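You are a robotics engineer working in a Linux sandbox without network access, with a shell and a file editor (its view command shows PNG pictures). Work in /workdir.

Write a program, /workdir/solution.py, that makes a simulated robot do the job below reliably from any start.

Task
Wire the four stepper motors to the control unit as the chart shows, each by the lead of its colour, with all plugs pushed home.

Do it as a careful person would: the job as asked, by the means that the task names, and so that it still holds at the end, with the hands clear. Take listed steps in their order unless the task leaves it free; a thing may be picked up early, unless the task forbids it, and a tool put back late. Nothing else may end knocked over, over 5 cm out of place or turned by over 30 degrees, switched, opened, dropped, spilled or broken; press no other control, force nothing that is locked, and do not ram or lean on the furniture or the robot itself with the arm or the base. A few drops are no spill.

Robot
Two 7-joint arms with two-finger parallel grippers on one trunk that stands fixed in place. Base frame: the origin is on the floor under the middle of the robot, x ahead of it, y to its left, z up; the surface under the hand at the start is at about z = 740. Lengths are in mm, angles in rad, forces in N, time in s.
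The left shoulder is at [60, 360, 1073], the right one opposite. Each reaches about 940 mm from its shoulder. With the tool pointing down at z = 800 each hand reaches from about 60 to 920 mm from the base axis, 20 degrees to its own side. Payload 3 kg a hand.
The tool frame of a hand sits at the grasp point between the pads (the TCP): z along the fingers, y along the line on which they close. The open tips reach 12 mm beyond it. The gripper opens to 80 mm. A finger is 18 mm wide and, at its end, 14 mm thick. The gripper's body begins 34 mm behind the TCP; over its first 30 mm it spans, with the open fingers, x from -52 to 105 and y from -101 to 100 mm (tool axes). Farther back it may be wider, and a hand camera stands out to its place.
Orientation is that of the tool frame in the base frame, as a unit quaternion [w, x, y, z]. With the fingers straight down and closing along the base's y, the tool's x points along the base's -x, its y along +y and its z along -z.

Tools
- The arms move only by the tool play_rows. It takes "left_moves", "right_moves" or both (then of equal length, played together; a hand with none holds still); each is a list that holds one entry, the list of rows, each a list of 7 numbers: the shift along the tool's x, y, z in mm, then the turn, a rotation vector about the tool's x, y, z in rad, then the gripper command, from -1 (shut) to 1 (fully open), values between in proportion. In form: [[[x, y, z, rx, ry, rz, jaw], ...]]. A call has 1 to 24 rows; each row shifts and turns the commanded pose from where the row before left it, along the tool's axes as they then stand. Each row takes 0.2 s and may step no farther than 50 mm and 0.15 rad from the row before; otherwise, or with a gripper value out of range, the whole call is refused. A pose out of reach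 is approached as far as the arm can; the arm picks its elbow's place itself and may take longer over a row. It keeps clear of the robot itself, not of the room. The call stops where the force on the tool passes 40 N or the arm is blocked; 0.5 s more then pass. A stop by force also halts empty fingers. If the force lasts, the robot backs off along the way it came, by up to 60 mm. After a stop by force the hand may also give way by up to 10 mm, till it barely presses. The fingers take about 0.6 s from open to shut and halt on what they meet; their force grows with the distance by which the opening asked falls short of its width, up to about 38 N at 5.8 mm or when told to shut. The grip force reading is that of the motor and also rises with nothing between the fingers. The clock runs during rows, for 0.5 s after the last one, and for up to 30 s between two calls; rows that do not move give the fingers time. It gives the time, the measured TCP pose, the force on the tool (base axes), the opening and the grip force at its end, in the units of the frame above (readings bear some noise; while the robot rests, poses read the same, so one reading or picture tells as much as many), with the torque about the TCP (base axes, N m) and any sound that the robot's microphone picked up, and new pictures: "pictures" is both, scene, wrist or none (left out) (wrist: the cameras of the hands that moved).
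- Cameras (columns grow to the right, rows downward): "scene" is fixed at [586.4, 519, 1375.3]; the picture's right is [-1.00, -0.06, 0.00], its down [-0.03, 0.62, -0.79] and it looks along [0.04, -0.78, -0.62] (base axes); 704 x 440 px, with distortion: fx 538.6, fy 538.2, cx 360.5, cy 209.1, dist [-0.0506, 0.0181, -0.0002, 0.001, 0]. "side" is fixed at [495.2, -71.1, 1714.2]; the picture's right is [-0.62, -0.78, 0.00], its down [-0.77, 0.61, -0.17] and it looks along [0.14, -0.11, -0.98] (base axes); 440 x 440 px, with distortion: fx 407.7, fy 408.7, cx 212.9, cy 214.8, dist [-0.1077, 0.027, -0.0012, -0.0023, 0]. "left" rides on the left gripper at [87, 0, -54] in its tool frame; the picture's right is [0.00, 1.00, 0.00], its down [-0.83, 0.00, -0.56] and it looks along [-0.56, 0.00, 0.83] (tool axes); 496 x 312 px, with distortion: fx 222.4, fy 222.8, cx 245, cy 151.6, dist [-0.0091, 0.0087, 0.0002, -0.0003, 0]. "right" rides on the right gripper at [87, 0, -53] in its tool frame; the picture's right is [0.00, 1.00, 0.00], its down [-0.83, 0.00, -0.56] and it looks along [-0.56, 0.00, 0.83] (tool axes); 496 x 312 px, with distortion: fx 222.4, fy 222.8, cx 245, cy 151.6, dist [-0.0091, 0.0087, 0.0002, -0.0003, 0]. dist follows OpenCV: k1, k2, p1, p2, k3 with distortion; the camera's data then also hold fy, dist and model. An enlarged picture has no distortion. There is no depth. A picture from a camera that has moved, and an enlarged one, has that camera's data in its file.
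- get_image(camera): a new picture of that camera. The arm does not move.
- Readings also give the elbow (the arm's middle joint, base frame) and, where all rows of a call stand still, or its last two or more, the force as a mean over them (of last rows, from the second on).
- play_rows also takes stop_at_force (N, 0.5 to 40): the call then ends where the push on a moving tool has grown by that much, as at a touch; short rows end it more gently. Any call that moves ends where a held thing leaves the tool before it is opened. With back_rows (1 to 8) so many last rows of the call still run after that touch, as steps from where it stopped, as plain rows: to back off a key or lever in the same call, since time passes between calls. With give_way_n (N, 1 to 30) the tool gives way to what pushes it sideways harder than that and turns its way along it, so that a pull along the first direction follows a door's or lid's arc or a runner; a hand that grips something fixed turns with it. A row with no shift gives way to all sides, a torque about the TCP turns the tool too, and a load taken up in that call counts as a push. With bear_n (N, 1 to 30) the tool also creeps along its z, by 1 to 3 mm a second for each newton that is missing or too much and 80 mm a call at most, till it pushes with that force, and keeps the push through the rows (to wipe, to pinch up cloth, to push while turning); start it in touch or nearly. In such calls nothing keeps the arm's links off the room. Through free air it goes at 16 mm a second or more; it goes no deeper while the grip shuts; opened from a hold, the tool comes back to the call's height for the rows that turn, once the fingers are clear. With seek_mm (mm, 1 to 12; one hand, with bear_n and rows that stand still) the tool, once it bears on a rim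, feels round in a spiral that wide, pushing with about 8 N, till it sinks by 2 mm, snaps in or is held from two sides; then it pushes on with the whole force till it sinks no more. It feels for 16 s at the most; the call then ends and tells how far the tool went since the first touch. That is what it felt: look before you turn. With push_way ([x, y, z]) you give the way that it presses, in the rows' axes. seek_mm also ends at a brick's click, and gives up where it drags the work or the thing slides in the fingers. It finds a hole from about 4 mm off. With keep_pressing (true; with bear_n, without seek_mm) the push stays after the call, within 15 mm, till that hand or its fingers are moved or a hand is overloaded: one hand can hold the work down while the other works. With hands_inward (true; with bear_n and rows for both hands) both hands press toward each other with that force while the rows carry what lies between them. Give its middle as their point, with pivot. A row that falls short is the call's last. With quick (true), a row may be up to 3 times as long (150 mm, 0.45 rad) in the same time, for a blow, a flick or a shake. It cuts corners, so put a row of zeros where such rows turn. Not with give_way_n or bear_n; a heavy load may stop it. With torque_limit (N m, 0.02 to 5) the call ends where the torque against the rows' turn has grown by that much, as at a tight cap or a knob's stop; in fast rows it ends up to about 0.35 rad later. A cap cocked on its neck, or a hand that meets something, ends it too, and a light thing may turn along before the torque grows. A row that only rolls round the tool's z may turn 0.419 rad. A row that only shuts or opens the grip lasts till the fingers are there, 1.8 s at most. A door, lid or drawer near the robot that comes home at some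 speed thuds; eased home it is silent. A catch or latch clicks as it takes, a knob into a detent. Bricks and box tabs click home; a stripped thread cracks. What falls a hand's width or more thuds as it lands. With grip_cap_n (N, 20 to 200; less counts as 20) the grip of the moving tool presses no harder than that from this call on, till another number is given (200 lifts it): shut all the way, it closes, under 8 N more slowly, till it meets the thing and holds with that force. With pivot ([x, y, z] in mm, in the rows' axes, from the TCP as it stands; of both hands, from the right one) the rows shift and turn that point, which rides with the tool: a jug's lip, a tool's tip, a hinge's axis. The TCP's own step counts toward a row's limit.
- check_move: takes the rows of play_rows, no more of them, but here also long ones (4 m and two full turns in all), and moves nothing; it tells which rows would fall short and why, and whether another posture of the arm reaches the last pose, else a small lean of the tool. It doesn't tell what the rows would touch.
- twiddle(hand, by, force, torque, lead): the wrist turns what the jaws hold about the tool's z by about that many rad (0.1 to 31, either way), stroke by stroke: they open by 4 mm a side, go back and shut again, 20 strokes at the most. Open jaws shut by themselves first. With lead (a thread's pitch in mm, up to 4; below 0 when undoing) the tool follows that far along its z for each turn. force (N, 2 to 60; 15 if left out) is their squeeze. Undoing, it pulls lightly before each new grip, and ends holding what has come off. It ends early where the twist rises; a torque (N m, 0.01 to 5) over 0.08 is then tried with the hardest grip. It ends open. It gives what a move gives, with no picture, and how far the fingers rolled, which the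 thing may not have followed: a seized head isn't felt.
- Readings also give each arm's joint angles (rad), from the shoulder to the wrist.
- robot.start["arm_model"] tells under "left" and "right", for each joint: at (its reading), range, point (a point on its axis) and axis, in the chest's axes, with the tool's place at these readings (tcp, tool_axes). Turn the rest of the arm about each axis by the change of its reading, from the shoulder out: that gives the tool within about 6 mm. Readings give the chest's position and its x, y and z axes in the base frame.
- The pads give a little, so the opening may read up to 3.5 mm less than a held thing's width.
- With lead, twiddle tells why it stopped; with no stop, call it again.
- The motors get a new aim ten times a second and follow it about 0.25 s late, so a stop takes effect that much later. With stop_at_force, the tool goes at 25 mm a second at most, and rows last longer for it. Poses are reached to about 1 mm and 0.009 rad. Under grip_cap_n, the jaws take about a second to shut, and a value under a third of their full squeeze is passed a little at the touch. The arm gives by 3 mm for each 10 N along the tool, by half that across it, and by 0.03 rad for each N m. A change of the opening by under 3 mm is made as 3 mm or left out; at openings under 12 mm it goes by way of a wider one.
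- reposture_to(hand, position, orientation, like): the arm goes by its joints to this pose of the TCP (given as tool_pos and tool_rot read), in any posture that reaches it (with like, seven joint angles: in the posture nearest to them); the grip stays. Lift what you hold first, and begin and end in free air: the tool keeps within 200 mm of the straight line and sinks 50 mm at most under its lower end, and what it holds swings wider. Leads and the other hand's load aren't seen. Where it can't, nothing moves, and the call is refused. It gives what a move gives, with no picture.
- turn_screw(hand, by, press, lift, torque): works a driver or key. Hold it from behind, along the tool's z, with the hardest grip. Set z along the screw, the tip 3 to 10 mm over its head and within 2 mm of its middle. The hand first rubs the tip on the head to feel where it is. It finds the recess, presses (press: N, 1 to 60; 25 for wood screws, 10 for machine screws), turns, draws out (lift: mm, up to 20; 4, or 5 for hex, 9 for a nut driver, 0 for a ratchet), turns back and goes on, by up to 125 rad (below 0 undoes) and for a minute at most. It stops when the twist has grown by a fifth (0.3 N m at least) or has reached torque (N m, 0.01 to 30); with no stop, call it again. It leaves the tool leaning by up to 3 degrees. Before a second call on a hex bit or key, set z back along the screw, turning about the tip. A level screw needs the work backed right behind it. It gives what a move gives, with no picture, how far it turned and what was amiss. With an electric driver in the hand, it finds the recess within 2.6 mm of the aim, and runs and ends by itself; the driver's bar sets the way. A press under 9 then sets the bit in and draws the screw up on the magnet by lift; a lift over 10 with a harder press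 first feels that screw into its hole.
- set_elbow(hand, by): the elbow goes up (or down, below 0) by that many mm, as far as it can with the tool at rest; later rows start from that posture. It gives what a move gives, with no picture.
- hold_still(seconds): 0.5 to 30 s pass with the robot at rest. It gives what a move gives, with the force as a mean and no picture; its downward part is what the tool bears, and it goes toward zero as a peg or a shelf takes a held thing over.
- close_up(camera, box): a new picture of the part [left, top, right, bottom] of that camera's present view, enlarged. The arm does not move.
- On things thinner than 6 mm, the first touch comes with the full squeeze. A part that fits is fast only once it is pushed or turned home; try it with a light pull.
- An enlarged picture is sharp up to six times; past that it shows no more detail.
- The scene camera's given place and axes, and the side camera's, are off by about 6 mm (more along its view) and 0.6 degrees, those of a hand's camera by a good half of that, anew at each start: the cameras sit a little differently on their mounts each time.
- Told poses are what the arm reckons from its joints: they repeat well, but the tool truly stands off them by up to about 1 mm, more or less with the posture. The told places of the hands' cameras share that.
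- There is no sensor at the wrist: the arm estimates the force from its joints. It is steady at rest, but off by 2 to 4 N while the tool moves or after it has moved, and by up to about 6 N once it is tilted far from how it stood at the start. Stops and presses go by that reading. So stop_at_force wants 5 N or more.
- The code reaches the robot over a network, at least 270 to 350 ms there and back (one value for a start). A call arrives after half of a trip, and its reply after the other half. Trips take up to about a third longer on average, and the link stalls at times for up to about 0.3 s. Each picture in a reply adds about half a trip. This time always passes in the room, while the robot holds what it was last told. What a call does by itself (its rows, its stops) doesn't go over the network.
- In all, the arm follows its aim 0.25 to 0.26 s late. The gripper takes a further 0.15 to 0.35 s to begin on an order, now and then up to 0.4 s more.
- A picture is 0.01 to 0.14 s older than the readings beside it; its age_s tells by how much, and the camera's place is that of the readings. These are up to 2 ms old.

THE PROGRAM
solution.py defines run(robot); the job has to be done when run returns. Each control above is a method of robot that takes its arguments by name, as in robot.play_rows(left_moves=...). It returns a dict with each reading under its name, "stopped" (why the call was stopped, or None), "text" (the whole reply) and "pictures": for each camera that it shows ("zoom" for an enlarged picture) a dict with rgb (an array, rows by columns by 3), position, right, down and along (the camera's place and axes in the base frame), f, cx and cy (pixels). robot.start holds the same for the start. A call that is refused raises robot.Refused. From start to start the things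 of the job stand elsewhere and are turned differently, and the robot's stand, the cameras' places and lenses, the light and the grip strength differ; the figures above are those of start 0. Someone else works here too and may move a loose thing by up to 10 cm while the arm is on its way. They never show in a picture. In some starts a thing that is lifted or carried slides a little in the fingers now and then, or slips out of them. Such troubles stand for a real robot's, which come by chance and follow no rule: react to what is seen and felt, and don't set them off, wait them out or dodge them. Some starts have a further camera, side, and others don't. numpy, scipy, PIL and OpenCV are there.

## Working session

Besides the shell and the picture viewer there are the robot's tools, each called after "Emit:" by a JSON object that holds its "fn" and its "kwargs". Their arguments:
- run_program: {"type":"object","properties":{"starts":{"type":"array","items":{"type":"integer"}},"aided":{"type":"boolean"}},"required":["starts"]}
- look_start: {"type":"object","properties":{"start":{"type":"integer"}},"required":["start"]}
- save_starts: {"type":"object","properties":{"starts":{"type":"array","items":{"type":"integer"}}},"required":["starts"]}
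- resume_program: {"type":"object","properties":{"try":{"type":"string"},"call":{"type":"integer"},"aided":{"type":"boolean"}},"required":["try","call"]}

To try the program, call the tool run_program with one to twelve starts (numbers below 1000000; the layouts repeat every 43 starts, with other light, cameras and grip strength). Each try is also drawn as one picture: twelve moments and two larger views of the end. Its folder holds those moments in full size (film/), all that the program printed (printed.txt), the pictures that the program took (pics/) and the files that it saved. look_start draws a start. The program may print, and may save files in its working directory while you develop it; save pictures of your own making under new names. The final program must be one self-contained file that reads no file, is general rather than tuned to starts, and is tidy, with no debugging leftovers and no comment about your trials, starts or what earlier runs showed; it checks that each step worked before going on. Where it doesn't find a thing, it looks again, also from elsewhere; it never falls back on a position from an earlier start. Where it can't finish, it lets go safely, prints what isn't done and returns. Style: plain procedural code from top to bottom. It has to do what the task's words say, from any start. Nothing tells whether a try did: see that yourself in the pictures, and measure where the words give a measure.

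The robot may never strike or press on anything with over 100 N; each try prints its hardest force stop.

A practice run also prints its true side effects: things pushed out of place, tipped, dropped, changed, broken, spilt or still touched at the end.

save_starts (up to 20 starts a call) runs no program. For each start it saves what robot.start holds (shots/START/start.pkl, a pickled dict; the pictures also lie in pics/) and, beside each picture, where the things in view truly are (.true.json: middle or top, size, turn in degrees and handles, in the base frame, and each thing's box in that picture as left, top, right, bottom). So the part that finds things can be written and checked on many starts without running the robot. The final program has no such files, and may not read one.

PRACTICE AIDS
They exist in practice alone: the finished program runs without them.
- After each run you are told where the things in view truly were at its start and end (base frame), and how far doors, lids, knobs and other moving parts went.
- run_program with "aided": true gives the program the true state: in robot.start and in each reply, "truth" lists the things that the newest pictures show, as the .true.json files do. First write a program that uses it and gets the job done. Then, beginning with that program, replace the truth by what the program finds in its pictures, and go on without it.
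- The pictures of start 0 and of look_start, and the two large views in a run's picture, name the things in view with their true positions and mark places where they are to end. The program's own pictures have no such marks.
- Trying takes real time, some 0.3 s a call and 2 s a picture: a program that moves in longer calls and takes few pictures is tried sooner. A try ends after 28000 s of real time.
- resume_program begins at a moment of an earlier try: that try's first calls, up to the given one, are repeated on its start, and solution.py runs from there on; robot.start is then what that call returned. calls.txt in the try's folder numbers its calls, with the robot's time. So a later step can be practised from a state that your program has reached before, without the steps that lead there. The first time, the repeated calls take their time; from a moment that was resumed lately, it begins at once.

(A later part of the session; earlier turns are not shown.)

View /workdir/tmp/a.png

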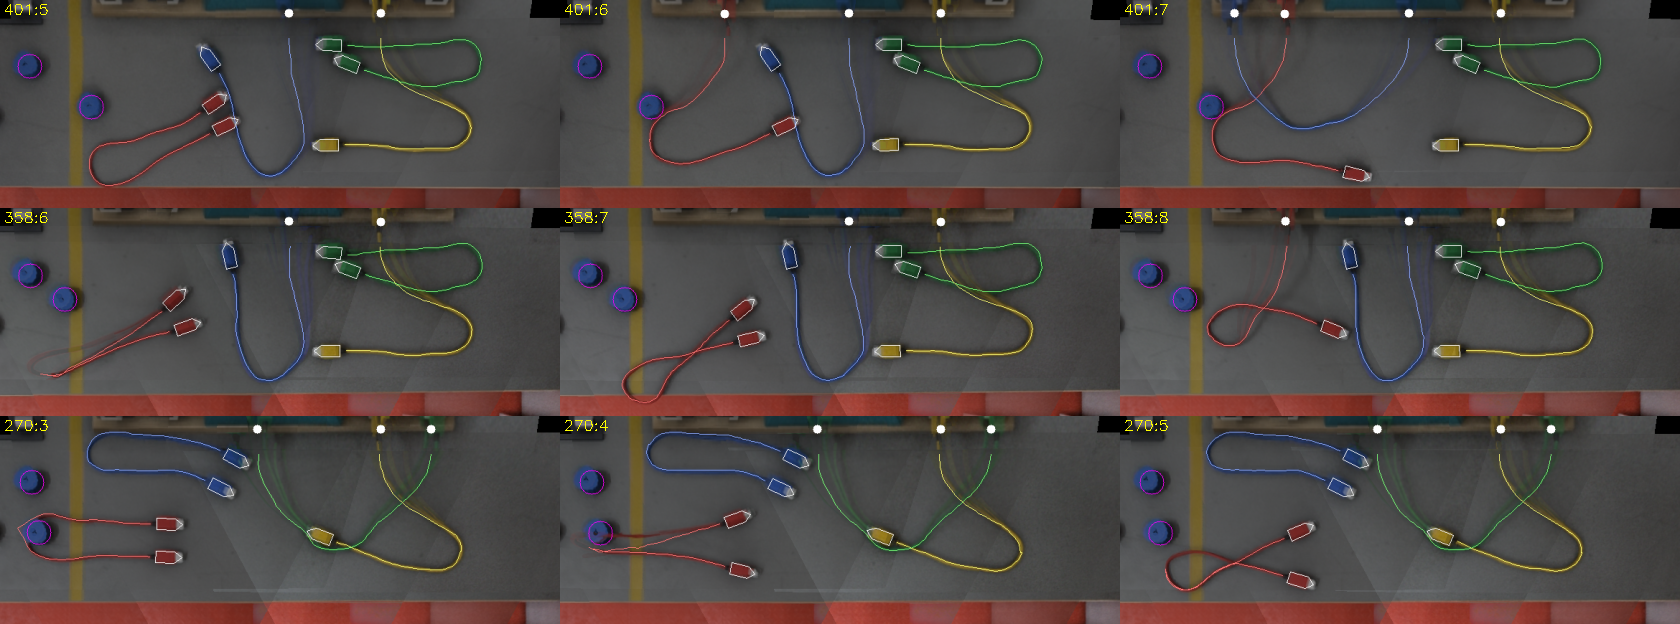

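```bash
cd /workdir && wc -l src/* && cat src/6b_drag.py
```

```text
   45 src/1_head.py
  135 src/2_geometry.py
  170 src/3_fitting.py
  203 src/4_robot.py
   75 src/5a_chart.py
  287 src/5b_survey.py
  135 src/6a_grasp.py
  221 src/6b_drag.py
   78 src/6c_plan.py
  311 src/7_handling.py
   15 src/8_log.py
   62 src/9_run.py
 1737 total
# ---------------------------------------------------------------- foreseeing how a lead moves

LINKS = 27
PLUG_FRICTION, CABLE_FRICTION = 1.1e-3, 8e-5
MOMENTS = np.linspace(0, 1, 11)[1:]
DRAG_LIFT, LOOP_LIFT = 10., 55.
HAUL_ARC = np.array([[-10., 20., 170.], [-25., 120., 125.], [-50., 160., 55.]])


def flat(job, points):
    """Points seen from above, as complex numbers in rig axes."""
    return to_local(job["rig"], points) @ [1, 1j, 0]


def lifted(job, places, heights):
    return to_base(job["rig"], np.stack(np.broadcast_arrays(places.real, places.imag, heights), -1))


def lying_plug(job, front, back):
    """The pose of a plug that lies on the table with the two ends of its body at these places."""
    return lifted(job, front, 6.5), job["rig"][1] @ turn("z", np.angle(front - back, deg=True))


def chain_of(end):
    """The joints of a chain that stands for a lead, from this end on. Its first and last link are the plugs."""
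    line = np.vstack([to_base(end["plug"], [-26, 0, 0]), end["cable"], to_base(end["other"], [-26, 0, 0])])
    return np.vstack([end["plug"][0], resampled(line, LINKS - 1), end["other"][0]])


def slide(job, end, link, middles, directions, caught):
    """How a lead slides over the table while one link is led along several tracks, and after it is let go.

    The chain is springy, rubs on the table and stops at the rig. It rests in the shape of a U, or as it
    lies if it is caught on something. The link's middles and directions come by moment and track; the
    joints are returned by moment and track as well.
    """
    chain = chain_of(end)
    joints = np.tile(flat(job, chain), (middles.shape[1], 1))
    lengths, angles = abs(np.diff(joints[0])), np.unwrap(np.angle(np.diff(joints[0])))
    state = np.tile(np.r_[joints[0, 0].real, joints[0, 0].imag, angles], (len(joints), 1))
    bending = np.column_stack([np.zeros((LINKS - 1, 2)), np.diff(np.eye(LINKS), axis=0)])
    rest = np.exp(-((np.arange(LINKS - 1) - (LINKS - 2) / 2) / 2.9) ** 4)
    rest *= np.pi / rest.sum() * np.sign(angles[LINKS // 2 + 3] - angles[LINKS // 2 - 3])
    rest = np.diff(angles) if caught else rest
    stiffness = bending.T @ bending + np.diag([0, 0] + [.05] * LINKS)
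    low, behind = chain[:, 2] < TABLE_Z + 12, np.tri(LINKS + 1, LINKS, -1)
    friction = CABLE_FRICTION * low
    friction[[0, 1, -2, -1]] = PLUG_FRICTION
    if len(free_sockets(job, end["colour"])) == 1:
        friction[-2:] = 1.
    course, moved = [joints], .3
    for moment in range(len(middles) + 4):
        led = (abs(np.arange(LINKS + 1) - link - .5) < 1) & (moment < len(middles))
        rubbing = friction * ((abs(np.arange(LINKS + 1) - link - .5) > 5) | ~led.any()) + 1e-7
        goals = joints.copy()
        if led.any():
            goals[:, led] = middles[moment, :, None] + np.outer(directions[moment], [-.5, .5]) * lengths[link]
        for _ in range(6):
            weights = np.where(led, .05, rubbing / (moved + .01)) * np.ones(joints.shape)
            wall = .01 * ((joints.real > -2) & (abs(joints.imag) < 250) & low)
            pull = weights * (goals - joints) - wall * (joints.real + 2)
            turning = behind * (1j * lengths * np.exp(1j * state[:, 2:]))[:, None]
            motion = np.concatenate([np.broadcast_to([1, 1j], (*joints.shape, 2)), turning], axis=2)
            motion = np.concatenate([motion.real, motion.imag], axis=1)
            spring = (rest - state @ bending.T) @ bending
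            forces = np.hstack([pull.real, pull.imag])[:, None] @ motion + spring[:, None]
            resistance = (motion.transpose(0, 2, 1) * np.hstack([weights + wall, weights])[:, None]) @ motion
            state = state + np.linalg.solve(resistance + stiffness, forces.transpose(0, 2, 1))[..., 0]
            joints = state[:, :2] @ [[1], [1j]] + (lengths * np.exp(1j * state[:, 2:])) @ behind.T
            moved = abs(joints - course[-1])
        course.append(joints)
    return np.array(course)


def is_caught(job, end):
    """Whether something holds a lead as it lies, since left to itself it would spring elsewhere."""
    course = slide(job, end, 0, np.zeros((0, 1)), np.zeros((0, 1)), False)
    return abs(course[-1] - course[0]).max() > 30


def cable_pinches(job, scene, colour, piece):
    """Ways to pinch a piece of a lead's cable, each with its cost, hand, tool pose and opening."""
    place, way, pinches = piece.mean(axis=0), piece[-1] - piece[0], []
    cables, plugs = obstacles(scene, colour, piece, None)
    for about in (0, 180):
        best = {"cost": 18.}
        for tilt, skew in itertools.product((0, 11), (0, -15, 15, -30, 30, -45, 45)):
            rotation, width = hand_rotation(heading(way) + about + skew, tilt), 16 + (skew / 12) ** 2
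            tool, _ = above_table((place - 6 * rotation[:, 2], rotation), width, 0.)
            hand = max(HANDS, key=lambda hand: reach_margin(hand, tool))
            cost = (tilt / 11 + abs(skew) / 10 + max(0., 60 - reach_margin(hand, tool)) / 10
                    + max(0., place[2] - TABLE_Z - 12) / 5 + crowding(job, scene, cables, plugs, tool, width))
            if cost < best["cost"] and reach_margin(hand, tool) > 10:
                best = {"cost": cost, "hand": hand, "tool": tool, "width": width, "piece": piece,
                        "direction": heading(way) + skew}
        pinches += [best] if "tool" in best else []
    return pinches


def holds_on(job, scene, end):
    """Ways to take hold of a lead by one of its links, the cheapest first."""
    chain, holds = chain_of(end), []
    for backwards in (False, True) if end["seen"] else ():
        grip = best_grip(job, scene, end, faced(end["plug"], backwards), None, HANDS)
        if "tool" in grip:
            holds.append(dict(grip, link=0, cost=grip["cost"] + 3 * backwards, backwards=backwards,
                              direction=heading(grip["tool"][1][:, 1]) + 90 + 180 * backwards))
    for link in range(2, LINKS - 7):
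        piece = resampled(chain[link - 1:link + 3], 13)[2:-2]
        if flat(job, piece[4]).real > job["table_edge"] + 5 and nearest(piece[4], end["cable"]) < 5:
            holds += [dict(pinch, link=link, cost=pinch["cost"] + link / 5)
                      for pinch in cable_pinches(job, scene, end["colour"], piece)]
    return sorted(holds, key=lambda hold: hold["cost"])


def lying_cost(job, others, plug, socket):
    """How awkward a plug would be to take to its socket from this pose, with a margin for a poor forecast."""
    x, y, _ = to_local(job["rig"], body_middle(plug))
    yaw = heading(plug[1][:, 0])
    tool = np.append(body_middle(plug)[:2], TABLE_Z + 13), hand_rotation(yaw, 11)
    seated = tool_for(socket_pose(job, socket), (np.array([-14., 0., 12.]), FINGERS_DOWN @ turn("y", 24)), [-20, 0, 0])
    margin = max(carry_margin(hand, tool, seated) for hand in HANDS)
    astray = abs(wrap(yaw - heading(job["rig"][1][:, 0])))
    return (max(0., x + 55 + min(60., astray)) / 3 + max(0., astray - 125) / 4
            + max(0., job["table_edge"] + 50 - x) + max(0., abs(y) - 250) + max(0., 25 - margin)
            + max(0., 14 - finger_room(others, tool, 22)) / 1.5 + abs(y - socket) / 60)


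def brushing(course, places, reach):
    """For each track, how much closer than a reach, and than before, the lead comes to these places."""
    gaps = np.minimum(abs(course[..., None] - places).min(axis=2), reach)
    return (gaps[0] - gaps.min(axis=0)).max(axis=1, initial=0.)


def rings(lines, places):
    """For each line, whether it lies around any of these places."""
    return np.any(abs(np.diff(np.unwrap(np.angle(lines[:, None] - places[:, None]))).sum(axis=2)) > 4, axis=1)


def rings_a_nut(job, scene, colour):
    return rings(flat(job, scene["cables"][colour])[None], flat(job, scene["nuts"]))[0]


def other_ends(scene, colour):
    return [end for end in scene["ends"] if end["colour"] != colour]


def side_effects(job, scene, end, course, aloft):
    """For each track, the cost of what the lead sweeps along or ends around, and of how far it leaves the table."""
    nuts = flat(job, scene["nuts"])
    plugs = flat(job, np.reshape([body_middle(other["plug"]) for other in other_ends(scene, end["colour"])], (-1, 3)))
    beyond = np.maximum(job["table_edge"] + np.r_[40, 40, np.full(LINKS - 3, 8), 40, 40] - course.real, 0).max(axis=2)
    landing = np.maximum(36 - abs(course[-1][:, aloft, None] - nuts), 0).max(axis=(1, 2), initial=0.)
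    return (2.5 * (brushing(course[..., ~aloft], nuts, 32) + landing) + 70 * rings(course[-1], nuts)
            + .4 * brushing(course, plugs, 16) + .8 * (beyond.max(axis=0) - beyond[0]))


def passable(job, scene, hand, width, path):
    return all(reach_margin(hand, pose) > 10 and clearance(job, scene, pose, width) > 2 for pose in path)


def ploughing(points, path, width):
    """How far the fingers go on along a path after they have met any of these points."""
    hits = [finger_room(points, pose, width) < 0 for pose in path[1:]]
    return any(hits) * (1 - np.argmax(hits) / len(hits)) * np.linalg.norm(path[-1][0] - path[0][0])


def best_drag(job, scene, end, socket, limit):
    """The cheapest way, under a limit, to draw a plug to where it is easy to grip, and its lead off any nut."""
    joints = flat(job, chain_of(end))
    anchored = len(free_sockets(job, end["colour"])) == 1
    lift = LOOP_LIFT if rings_a_nut(job, scene, end["colour"]) else DRAG_LIFT
    others = np.vstack(obstacles(dict(scene, ends=other_ends(scene, end["colour"])), end["colour"], end["cable"], None))
    wired = np.reshape([resampled(cable, 2 * CABLE_STEPS) for colour, cable in scene["cables"].items()
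                        if not free_sockets(job, colour)], (-1, 3))
    ways, lengths, swings = lattice(np.radians(np.arange(0, 360, 30)), (25, 50, 85, 130), np.radians([-35, 0, 35])).T
    best, links, caught = {"cost": limit}, [], is_caught(job, end)
    for hold in holds_on(job, scene, end):
        link, tool = hold["link"], hold["tool"]
        if hold["cost"] > best["cost"] or len(links) == 8 or link in links or (
                lift == LOOP_LIFT and nearest(tool[0], scene["nuts"]) > 70):
            continue
        links.append(link)
        shifts, start = lengths * np.exp(1j * ways), joints[link:link + 2].mean()
        slack = max(.8 * abs(np.diff(joints[link:-1])).sum(), abs(start - joints[-2])) if anchored else np.inf
        possible = np.flatnonzero((abs(start + shifts - joints[-2]) < slack) & ((start + shifts).real < -20))
        direction = np.radians(hold["direction"] - heading(job["rig"][1][:, 0]))
        course = slide(job, end, link, start + np.outer(MOMENTS, shifts[possible]),
                       np.exp(1j * (direction + np.outer(MOMENTS, swings[possible]))), caught)
        aloft = (abs(np.arange(LINKS + 1) - link - .5) < 10) & (lift == LOOP_LIFT)
        costs = (hold["cost"] + lengths[possible] / 25 + 2 * abs(swings[possible])
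                 + side_effects(job, scene, end, course, aloft))
        for cost, shape, k in zip(costs, course[-1], possible):
            if cost < best["cost"]:
                own = np.vstack([lifted(job, shape[5:], 10.), lifted(job, (shape[5:] + shape[4:-1]) / 2, 10.)])
                cost += lying_cost(job, np.vstack([others, own]), lying_plug(job, *shape[:2]), socket)
            if cost < best["cost"]:
                path = [(tool[0] + share * (lifted(job, shifts[k], 0.) - job["rig"][0]) + lift * UP,
                         turn("z", share * np.degrees(swings[k])) @ tool[1]) for share in (0, *MOMENTS)]
                path.append((path[-1][0] + ((DRAG_LIFT if link else 3) - lift) * UP, path[-1][1]))
                cost += ploughing(others, path, 4 if link else 16) / 5 + ploughing(wired, path, 4 if link else 16) / 3
                if cost < best["cost"] and passable(job, scene, hold["hand"], hold["width"], path):
                    best = dict(hold, cost=cost, path=path)
                    best.update(log=(link, int(np.degrees(ways[k])), int(lengths[k]), int(np.degrees(swings[k])), lift, show(job, lying_plug(job, *shape[:2]))), shape=shape) #DEV
    return best


def best_haul(job, scene, colour):
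    """A way to haul in a lead that hangs over the table's edge: up towards the rig, then down to one side."""
    piece = scene["overhangs"][colour]
    y = next((socket for socket in job["wiring"][colour] if socket in job["plugged"]), flat(job, piece[0]).imag)
    outward = np.sign(sum(job["wiring"][colour]))
    for pinch in sorted(cable_pinches(job, scene, colour, piece), key=lambda pinch: pinch["cost"]):
        for side, hand in itertools.product((outward, -outward), HANDS):
            arc = to_base(job["rig"], HAUL_ARC * [1, side, 1] + [0, y, 0])
            path = [(place, pinch["tool"][1]) for place in (pinch["tool"][0] + 35 * UP, *arc)]
            if abs(flat(job, arc[-1]).imag) < 320 and passable(job, scene, hand, 16, [pinch["tool"], *path]):
                return dict(pinch, hand=hand, path=path, colour=colour)
    return None
```

```bash
cd /workdir && cat src/1_head.py src/6a_grasp.py src/6c_plan.py
```

```text
"""Wire four stepper motors to a control unit, one coloured lead each.

Lengths are in mm. A pose is a pair (position, rotation matrix) in the base frame.
Rig axes: the origin is on the table under the middle of the control unit's face, x goes into the
sockets, y to the robot's left, z up. Plug axes: the origin is where the nose leaves the body,
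x goes along the nose, y across the wide side. A socket goes by its y in rig axes.
"""
import contextlib
import itertools

import cv2
import numpy as np
from scipy import ndimage
from scipy.optimize import linear_sum_assignment
from scipy.spatial.transform import Rotation

HANDS = ("left", "right")
SIDE = {"left": 1, "right": -1}
SHOULDER = {hand: np.array([60., 360. * SIDE[hand], 1073.]) for hand in HANDS}
HUES = {"red": 2, "green": 138, "blue": 221, "yellow": 47, "teal": 193}
CHROMA = {"red": (1, -.5, -.5), "green": (-.5, 1, -.5), "blue": (-.5, -.5, 1), "yellow": (.5, .5, -1),
          "teal": (-1, .5, .5)}
LEADS = ("red", "green", "blue", "yellow")
UP = np.array([0., 0., 1.])
FINGERS_DOWN = np.diag([-1., 1., -1.])

TABLE_Z = 740.
PORTS = (66., 22., -22., -66.)
MOTORS = (220., 150., -150., -220.)
SOCKET_Z = 40.
RIM_SIZE, RIM_WIDTH = (13.65, 9.85), .7
UNIT_BOX = ((0., -97., 11.), (60.5, 97., 67.5))
BODY_BOX = ((-26., -8., -6.5), (0., 8., 6.5))
NOSE_LENGTH = 10.1
TAIL_END = (-35., 0., 0.)
CABLE_STEP, CABLE_STEPS = 6., 64
NUT_RADIUS, NUT_HEIGHT = 17., 14.

MOST_STEPS, MOST_IDLE_SURVEYS = 40, 3
CLOSE_HEIGHT, CLEAR_HEIGHT = 80., 130.
SIGHTING_OFFSETS = ((-24, 0, -7), (-28, 0, -11), (-22, 0, -7), (-26, 0, -13), (-24, 0, -9))
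SURVEY_STOPS = (((-170, 90, 200, -6), (-170, -90, 200, -6), (-75, 0, 175, -18)),
                ((-230, -130, 150, 10), (-230, 0, 150, 10), (-230, 130, 150, 10)))


# ---------------------------------------------------------------- choosing a grasp

HAND_BODY = np.vstack([lattice((-21, 0, 21), np.linspace(-102, 102, 21), (-34,)),
                       lattice((-24, 24), (-102, 102), (-48,)), lattice((-30, 30), np.linspace(-95, 95, 11), (-90,)),
                       lattice((-52, -40, -29), (-17, 0, 17), (-46,)),
                       lattice((96,), (-13, 13), (-50,)), lattice((77, 109), (-13, 13), (-64,))])
PLUG_POINTS = np.vstack([lattice(np.linspace(-26, 0, 5), (-8, 0, 8), (6.5,)), lattice((9,), (-5, 5), (4,)),
                         [[-33, 0, 3]]])
FINGER_POINTS = np.vstack([lattice((-8.5, 8.5), (0, 14), (12,)), lattice((-9.5, 9.5), (0, 14.5), (10, -6)),
                           lattice((-10.5, 10.5), (26,), (-25,))])
NUT_RIM = np.array([turn("z", yaw) @ [NUT_RADIUS, 0, NUT_HEIGHT / 2] for yaw in range(0, 360, 15)])


def finger_points(width):
    half = FINGER_POINTS + [0, width / 2, 0]
    return np.vstack([half, half * [1, -1, 1]])


def rig_boxes(job):
    """What the hand must stay clear of, as the lower and upper corners of boxes in rig axes."""
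    boxes = [((-1, -250, -50), (70, 250, 11)), ((0, -97, -50), UNIT_BOX[1])]
    for y in MOTORS:
        boxes += [((0, y - 13, -50), (16, y + 13, 53)), ((14, y - 22, -50), (58, y + 22, 68)),
                  ((26, y - 9, -50), (46, y + 9, 96))]
    for socket in job["plugged"]:
        boxes.append(((-34, socket - 8, -50), (0, socket + 8, SOCKET_Z + 6.5)))
    return np.array(boxes, float)


def rig_clearance(job, tool, width):
    points = to_local(job["rig"], to_base(tool, np.vstack([HAND_BODY, finger_points(width)])))[:, None]
    boxes = rig_boxes(job)
    return np.maximum(boxes[:, 0] - points, points - boxes[:, 1]).max(axis=2).min()


def reach_margin(hand, tool):
    """How far the arm is from being stretched out, in mm; below zero also where the wrist can't turn so far."""
    offset = wrist_offset(hand, tool)
    along = offset @ tool[1][:, 2]
    twist = wrap(SIDE[hand] * (heading(tool[1][:, 1]) - 90 - heading(offset)) + 45)
    return min(719 - np.hypot(np.sqrt(offset @ offset - along ** 2) - 88, along), 2 * (140 - abs(twist)))


def carry_margin(hand, start, goal):
    """The margin of reach for a carry; below zero also where it turns a plug so far that its cable would curl."""
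    swing = abs(wrist_yaw(hand, goal) - wrist_yaw(hand, start))
    return min(reach_margin(hand, start), reach_margin(hand, goal), 2 * (175 - swing))


def obstacles(scene, colour, piece, end):
    """Points along the cables and points on the plugs, but for a piece of one cable and for one end's plug."""
    cables = [np.zeros((0, 3))]
    for other, cable in scene["cables"].items():
        points = resampled(cable, 2 * CABLE_STEPS)
        cables.append(points[(distances(points, cable) < 10) & ((distances(points, piece) > 7) | (other != colour))])
    plugs = [to_base(other["plug"], PLUG_POINTS) for other in scene["ends"] if other is not end]
    return np.vstack(cables), np.reshape(plugs, (-1, 3))


def finger_room(points, tool, width):
    """How far points lie outside of the space that the open fingers sweep, or enclose, on their way down."""
    across = tool[1][:, 1] * [1, 1, 0] / np.linalg.norm(tool[1][:2, 1])
    ahead = np.array([across[1], -across[0], 0])
    x, y, z = ((points - to_base(tool, [0, 0, 12])) @ np.column_stack([ahead, across, UP])).T
    lean = np.maximum(z, 0) * np.tan(np.arcsin(ahead @ tool[1][:, 2]))
    outside = [abs(x + lean / 2) - 9.5 - abs(lean) / 2, abs(y) - width / 2 - 14.5 - np.clip(.6 * (z - 18), 0, 12), -z]
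    return np.max(outside, axis=0).min(initial=50.)


def clearance(job, scene, tool, width):
    """How far a hand stays from the rig and, less a margin, from the nuts, which tip over at a touch."""
    rims = np.reshape(scene["nuts"][:, None] + NUT_RIM, (-1, 3))
    return min(rig_clearance(job, tool, width), finger_room(rims, tool, width) - 5)


def crowding(job, scene, cables, plugs, tool, width):
    """The cost of what lies in the way of a grasp, and of having tried it before."""
    room = clearance(job, scene, tool, width)
    if room < 2:
        return np.inf
    return (max(0., 5 - room) / 2 + 1.2 * max(0., 5 - finger_room(cables, tool, width))
            + 4 * max(0., 2 - finger_room(plugs, tool, width)) + 8 * np.sum(distances(job["tried"], tool[0]) < 8))


def above_table(tool, width, gap):
    """The tool drawn back along its fingers till they are a gap over the table, and by how much it rose."""
    rise = max(0., TABLE_Z + gap - to_base(tool, finger_points(width))[:, 2].min())
    return (tool[0] + rise * tool[1][:, 2] / tool[1][2, 2], tool[1]), rise


def held_pose(tool, plug):
    """Where a plug will be, in tool axes, once the pads have shut on it."""
    pitch = np.degrees(np.arcsin(plug[1][:, 0] @ tool[1][:, 2]))
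    return to_local(tool, plug[0]) * [1, 0, 1], FINGERS_DOWN @ turn("y", pitch)


def tool_for(target, held, offset):
    """The tool's pose that puts the held plug at an offset from a target pose."""
    return compose((to_base(target, offset), target[1]), inverse(held))


def faced(plug, backwards):
    """A plug's pose, or that of its body seen from the other end."""
    return compose(plug, (np.array([-26., 0., 0.]), turn("z", 180))) if backwards else plug


def best_grip(job, scene, end, plug, socket, hands):
    """The cheapest grip on a plug's body, nose away from the camera, by a hand that reaches any socket given."""
    cables, plugs = obstacles(scene, end["colour"], end["cable"][:6], end)
    yaw, pitch, lean = Rotation.from_matrix(plug[1]).as_euler("ZYX", degrees=True)
    nose = to_base(plug, [4, 0, 0]) * [1, 1, 0]
    draped = 12. * bool(socket) * (nearest(nose, cables[cables[:, 2] > plug[0][2] - 2] * [1, 1, 0]) < 8)
    best = {"cost": np.inf}
    for back, gap, tilt, roll, skew in itertools.product((13.8, 17), (22, 19.5), (11, 5, 0, 17, 24),
                                                         (0, -4, 4, -8, 8, -12, 12), (0, -12, 12, -22, 22)):
        cost = (back - 13.8) + (22 - gap) + (abs(tilt - 11) + abs(roll)) / 6 + (abs(skew) + abs(lean - roll)) / 8
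        if abs(lean - roll) > 24 or cost > best["cost"]:
            continue
        width = gap + .42 * abs(skew) + .15 * abs(lean - roll)
        rotation = hand_rotation(yaw + skew, tilt + np.clip(-pitch, -20, 6), roll)
        tool, rise = above_table((to_base(plug, [-back, 0, 0]) - 7.5 * rotation[:, 2], rotation), width, .6)
        if rise + abs(roll) / 7 > 7.3:
            continue
        cost += draped + rise / 2 + crowding(job, scene, cables, plugs, tool, width)
        seated = tool_for(socket_pose(job, socket), held_pose(tool, plug), [0, 0, 0]) if socket else tool
        if cost >= best["cost"] or socket and rig_clearance(job, seated, 26) < 1.5:
            continue
        for hand in hands:
            margin = carry_margin(hand, tool, seated)
            total = cost + max(0., 40 - margin) / 15
            if margin > 4 and total < best["cost"]:
                best = {"cost": total, "hand": hand, "tool": tool, "width": width}
    return best


# ---------------------------------------------------------------- choosing the next step

def in_mouth(job, plug, socket):
    return np.all(abs(to_local(socket_pose(job, socket), plug[0]) + [5, 0, 0]) < [9, 7, 11])


def is_long(job, colour):
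    return np.ptp(job["wiring"][colour]) > 160


def socket_for(job, end):
    """The socket that a loose end belongs in: the one that it sticks in, or else the one that leaves no loop."""
    sockets = sorted(free_sockets(job, end["colour"]))
    for socket in sockets:
        if in_mouth(job, end["plug"], socket):
            return socket
    left = (end["plug"][0] - end["other"][0]) @ np.cross(UP, end["plug"][1][:, 0] + end["other"][1][:, 0]) > 0
    return sockets[-1] if left else sockets[0]


def delay_for(job, scene, end, socket):
    """How much sooner other steps should come.

    A long lead spans the table once it is in, and a short one roofs over what lies between its sockets. So
    the short leads go into their motors first, then the long leads are wired, and then the short ones. A
    lead that lies under another one waits for that.
    """
    colour = end["colour"]
    if in_mouth(job, end["plug"], socket):
        return -20.
    if len(free_sockets(job, colour)) == 1:
        return 0. if is_long(job, colour) else 90.
    if is_long(job, colour):
        return (16. if socket in PORTS else 12.) + 18 * (colour in scene["covered"])
    return (35. if socket in PORTS else 10.) + 18 * (colour in scene["covered"])


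def hindrance(job, scene, end, socket):
    """The cost of the plugs that should go first and that this lead will roof over once the end is in."""
    colour = end["colour"]
    urgent = [other for other in other_ends(scene, colour)
              if is_long(job, other["colour"]) or len(free_sockets(job, other["colour"])) == 2]
    places = flat(job, np.reshape([body_middle(other["plug"]) for other in urgent], (-1, 3)))
    if len(free_sockets(job, colour)) == 2:
        return 12. * np.any((places.real > -130) & (abs(places.imag - socket) < 26))
    ys = job["wiring"][colour]
    inside = places.real > -190 + 120 * ((places.imag - np.mean(ys)) / (np.ptp(ys) / 2 + 25)) ** 2
    return 18. * np.sum(inside & (abs(places.imag - np.mean(ys)) < np.ptp(ys) / 2 + 25))


def choose_step(job, scene):
    """The best next step: to plug an end in, or to drag or haul a lead first. None if there is no way on."""
    for colour in scene["overhangs"]:
        haul = best_haul(job, scene, colour)
        if haul:
            return haul
    best = {"cost": np.inf}
    for end in sorted(scene["ends"], key=lambda end: delay_for(job, scene, end, socket_for(job, end))):
        socket = socket_for(job, end)
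        delay = delay_for(job, scene, end, socket)
        if delay >= best["cost"]:
            break
        step = best_grip(job, scene, end, end["plug"], socket, HANDS) if end["seen"] else {"cost": np.inf}
        effort = step["cost"] + max(0., step["cost"] - 12) + 70 * rings_a_nut(job, scene, end["colour"])
        cost = delay + effort + hindrance(job, scene, end, socket)
        log('   grip',end['colour'],socket,show(job,end['plug']),delay,round(step['cost'],1),round(cost,1))
        anchored = len(free_sockets(job, end["colour"])) == 1
        delay += 0 if anchored else 10
        if effort > 9 and delay < best["cost"] and not in_mouth(job, end["plug"], socket):
            drag = best_drag(job, scene, end, socket, min(effort - 5, 150.))
            log('   drag',end['colour'],socket,round(drag['cost'],1),drag.get('log'))
            if "path" in drag:
                step, cost = drag, min(cost, delay + drag["cost"] / (4 if anchored else 2))
        if cost < best["cost"]:
            best = dict(step, cost=cost, end=end, colour=end["colour"], socket=socket)
    return best if "end" in best else None
```

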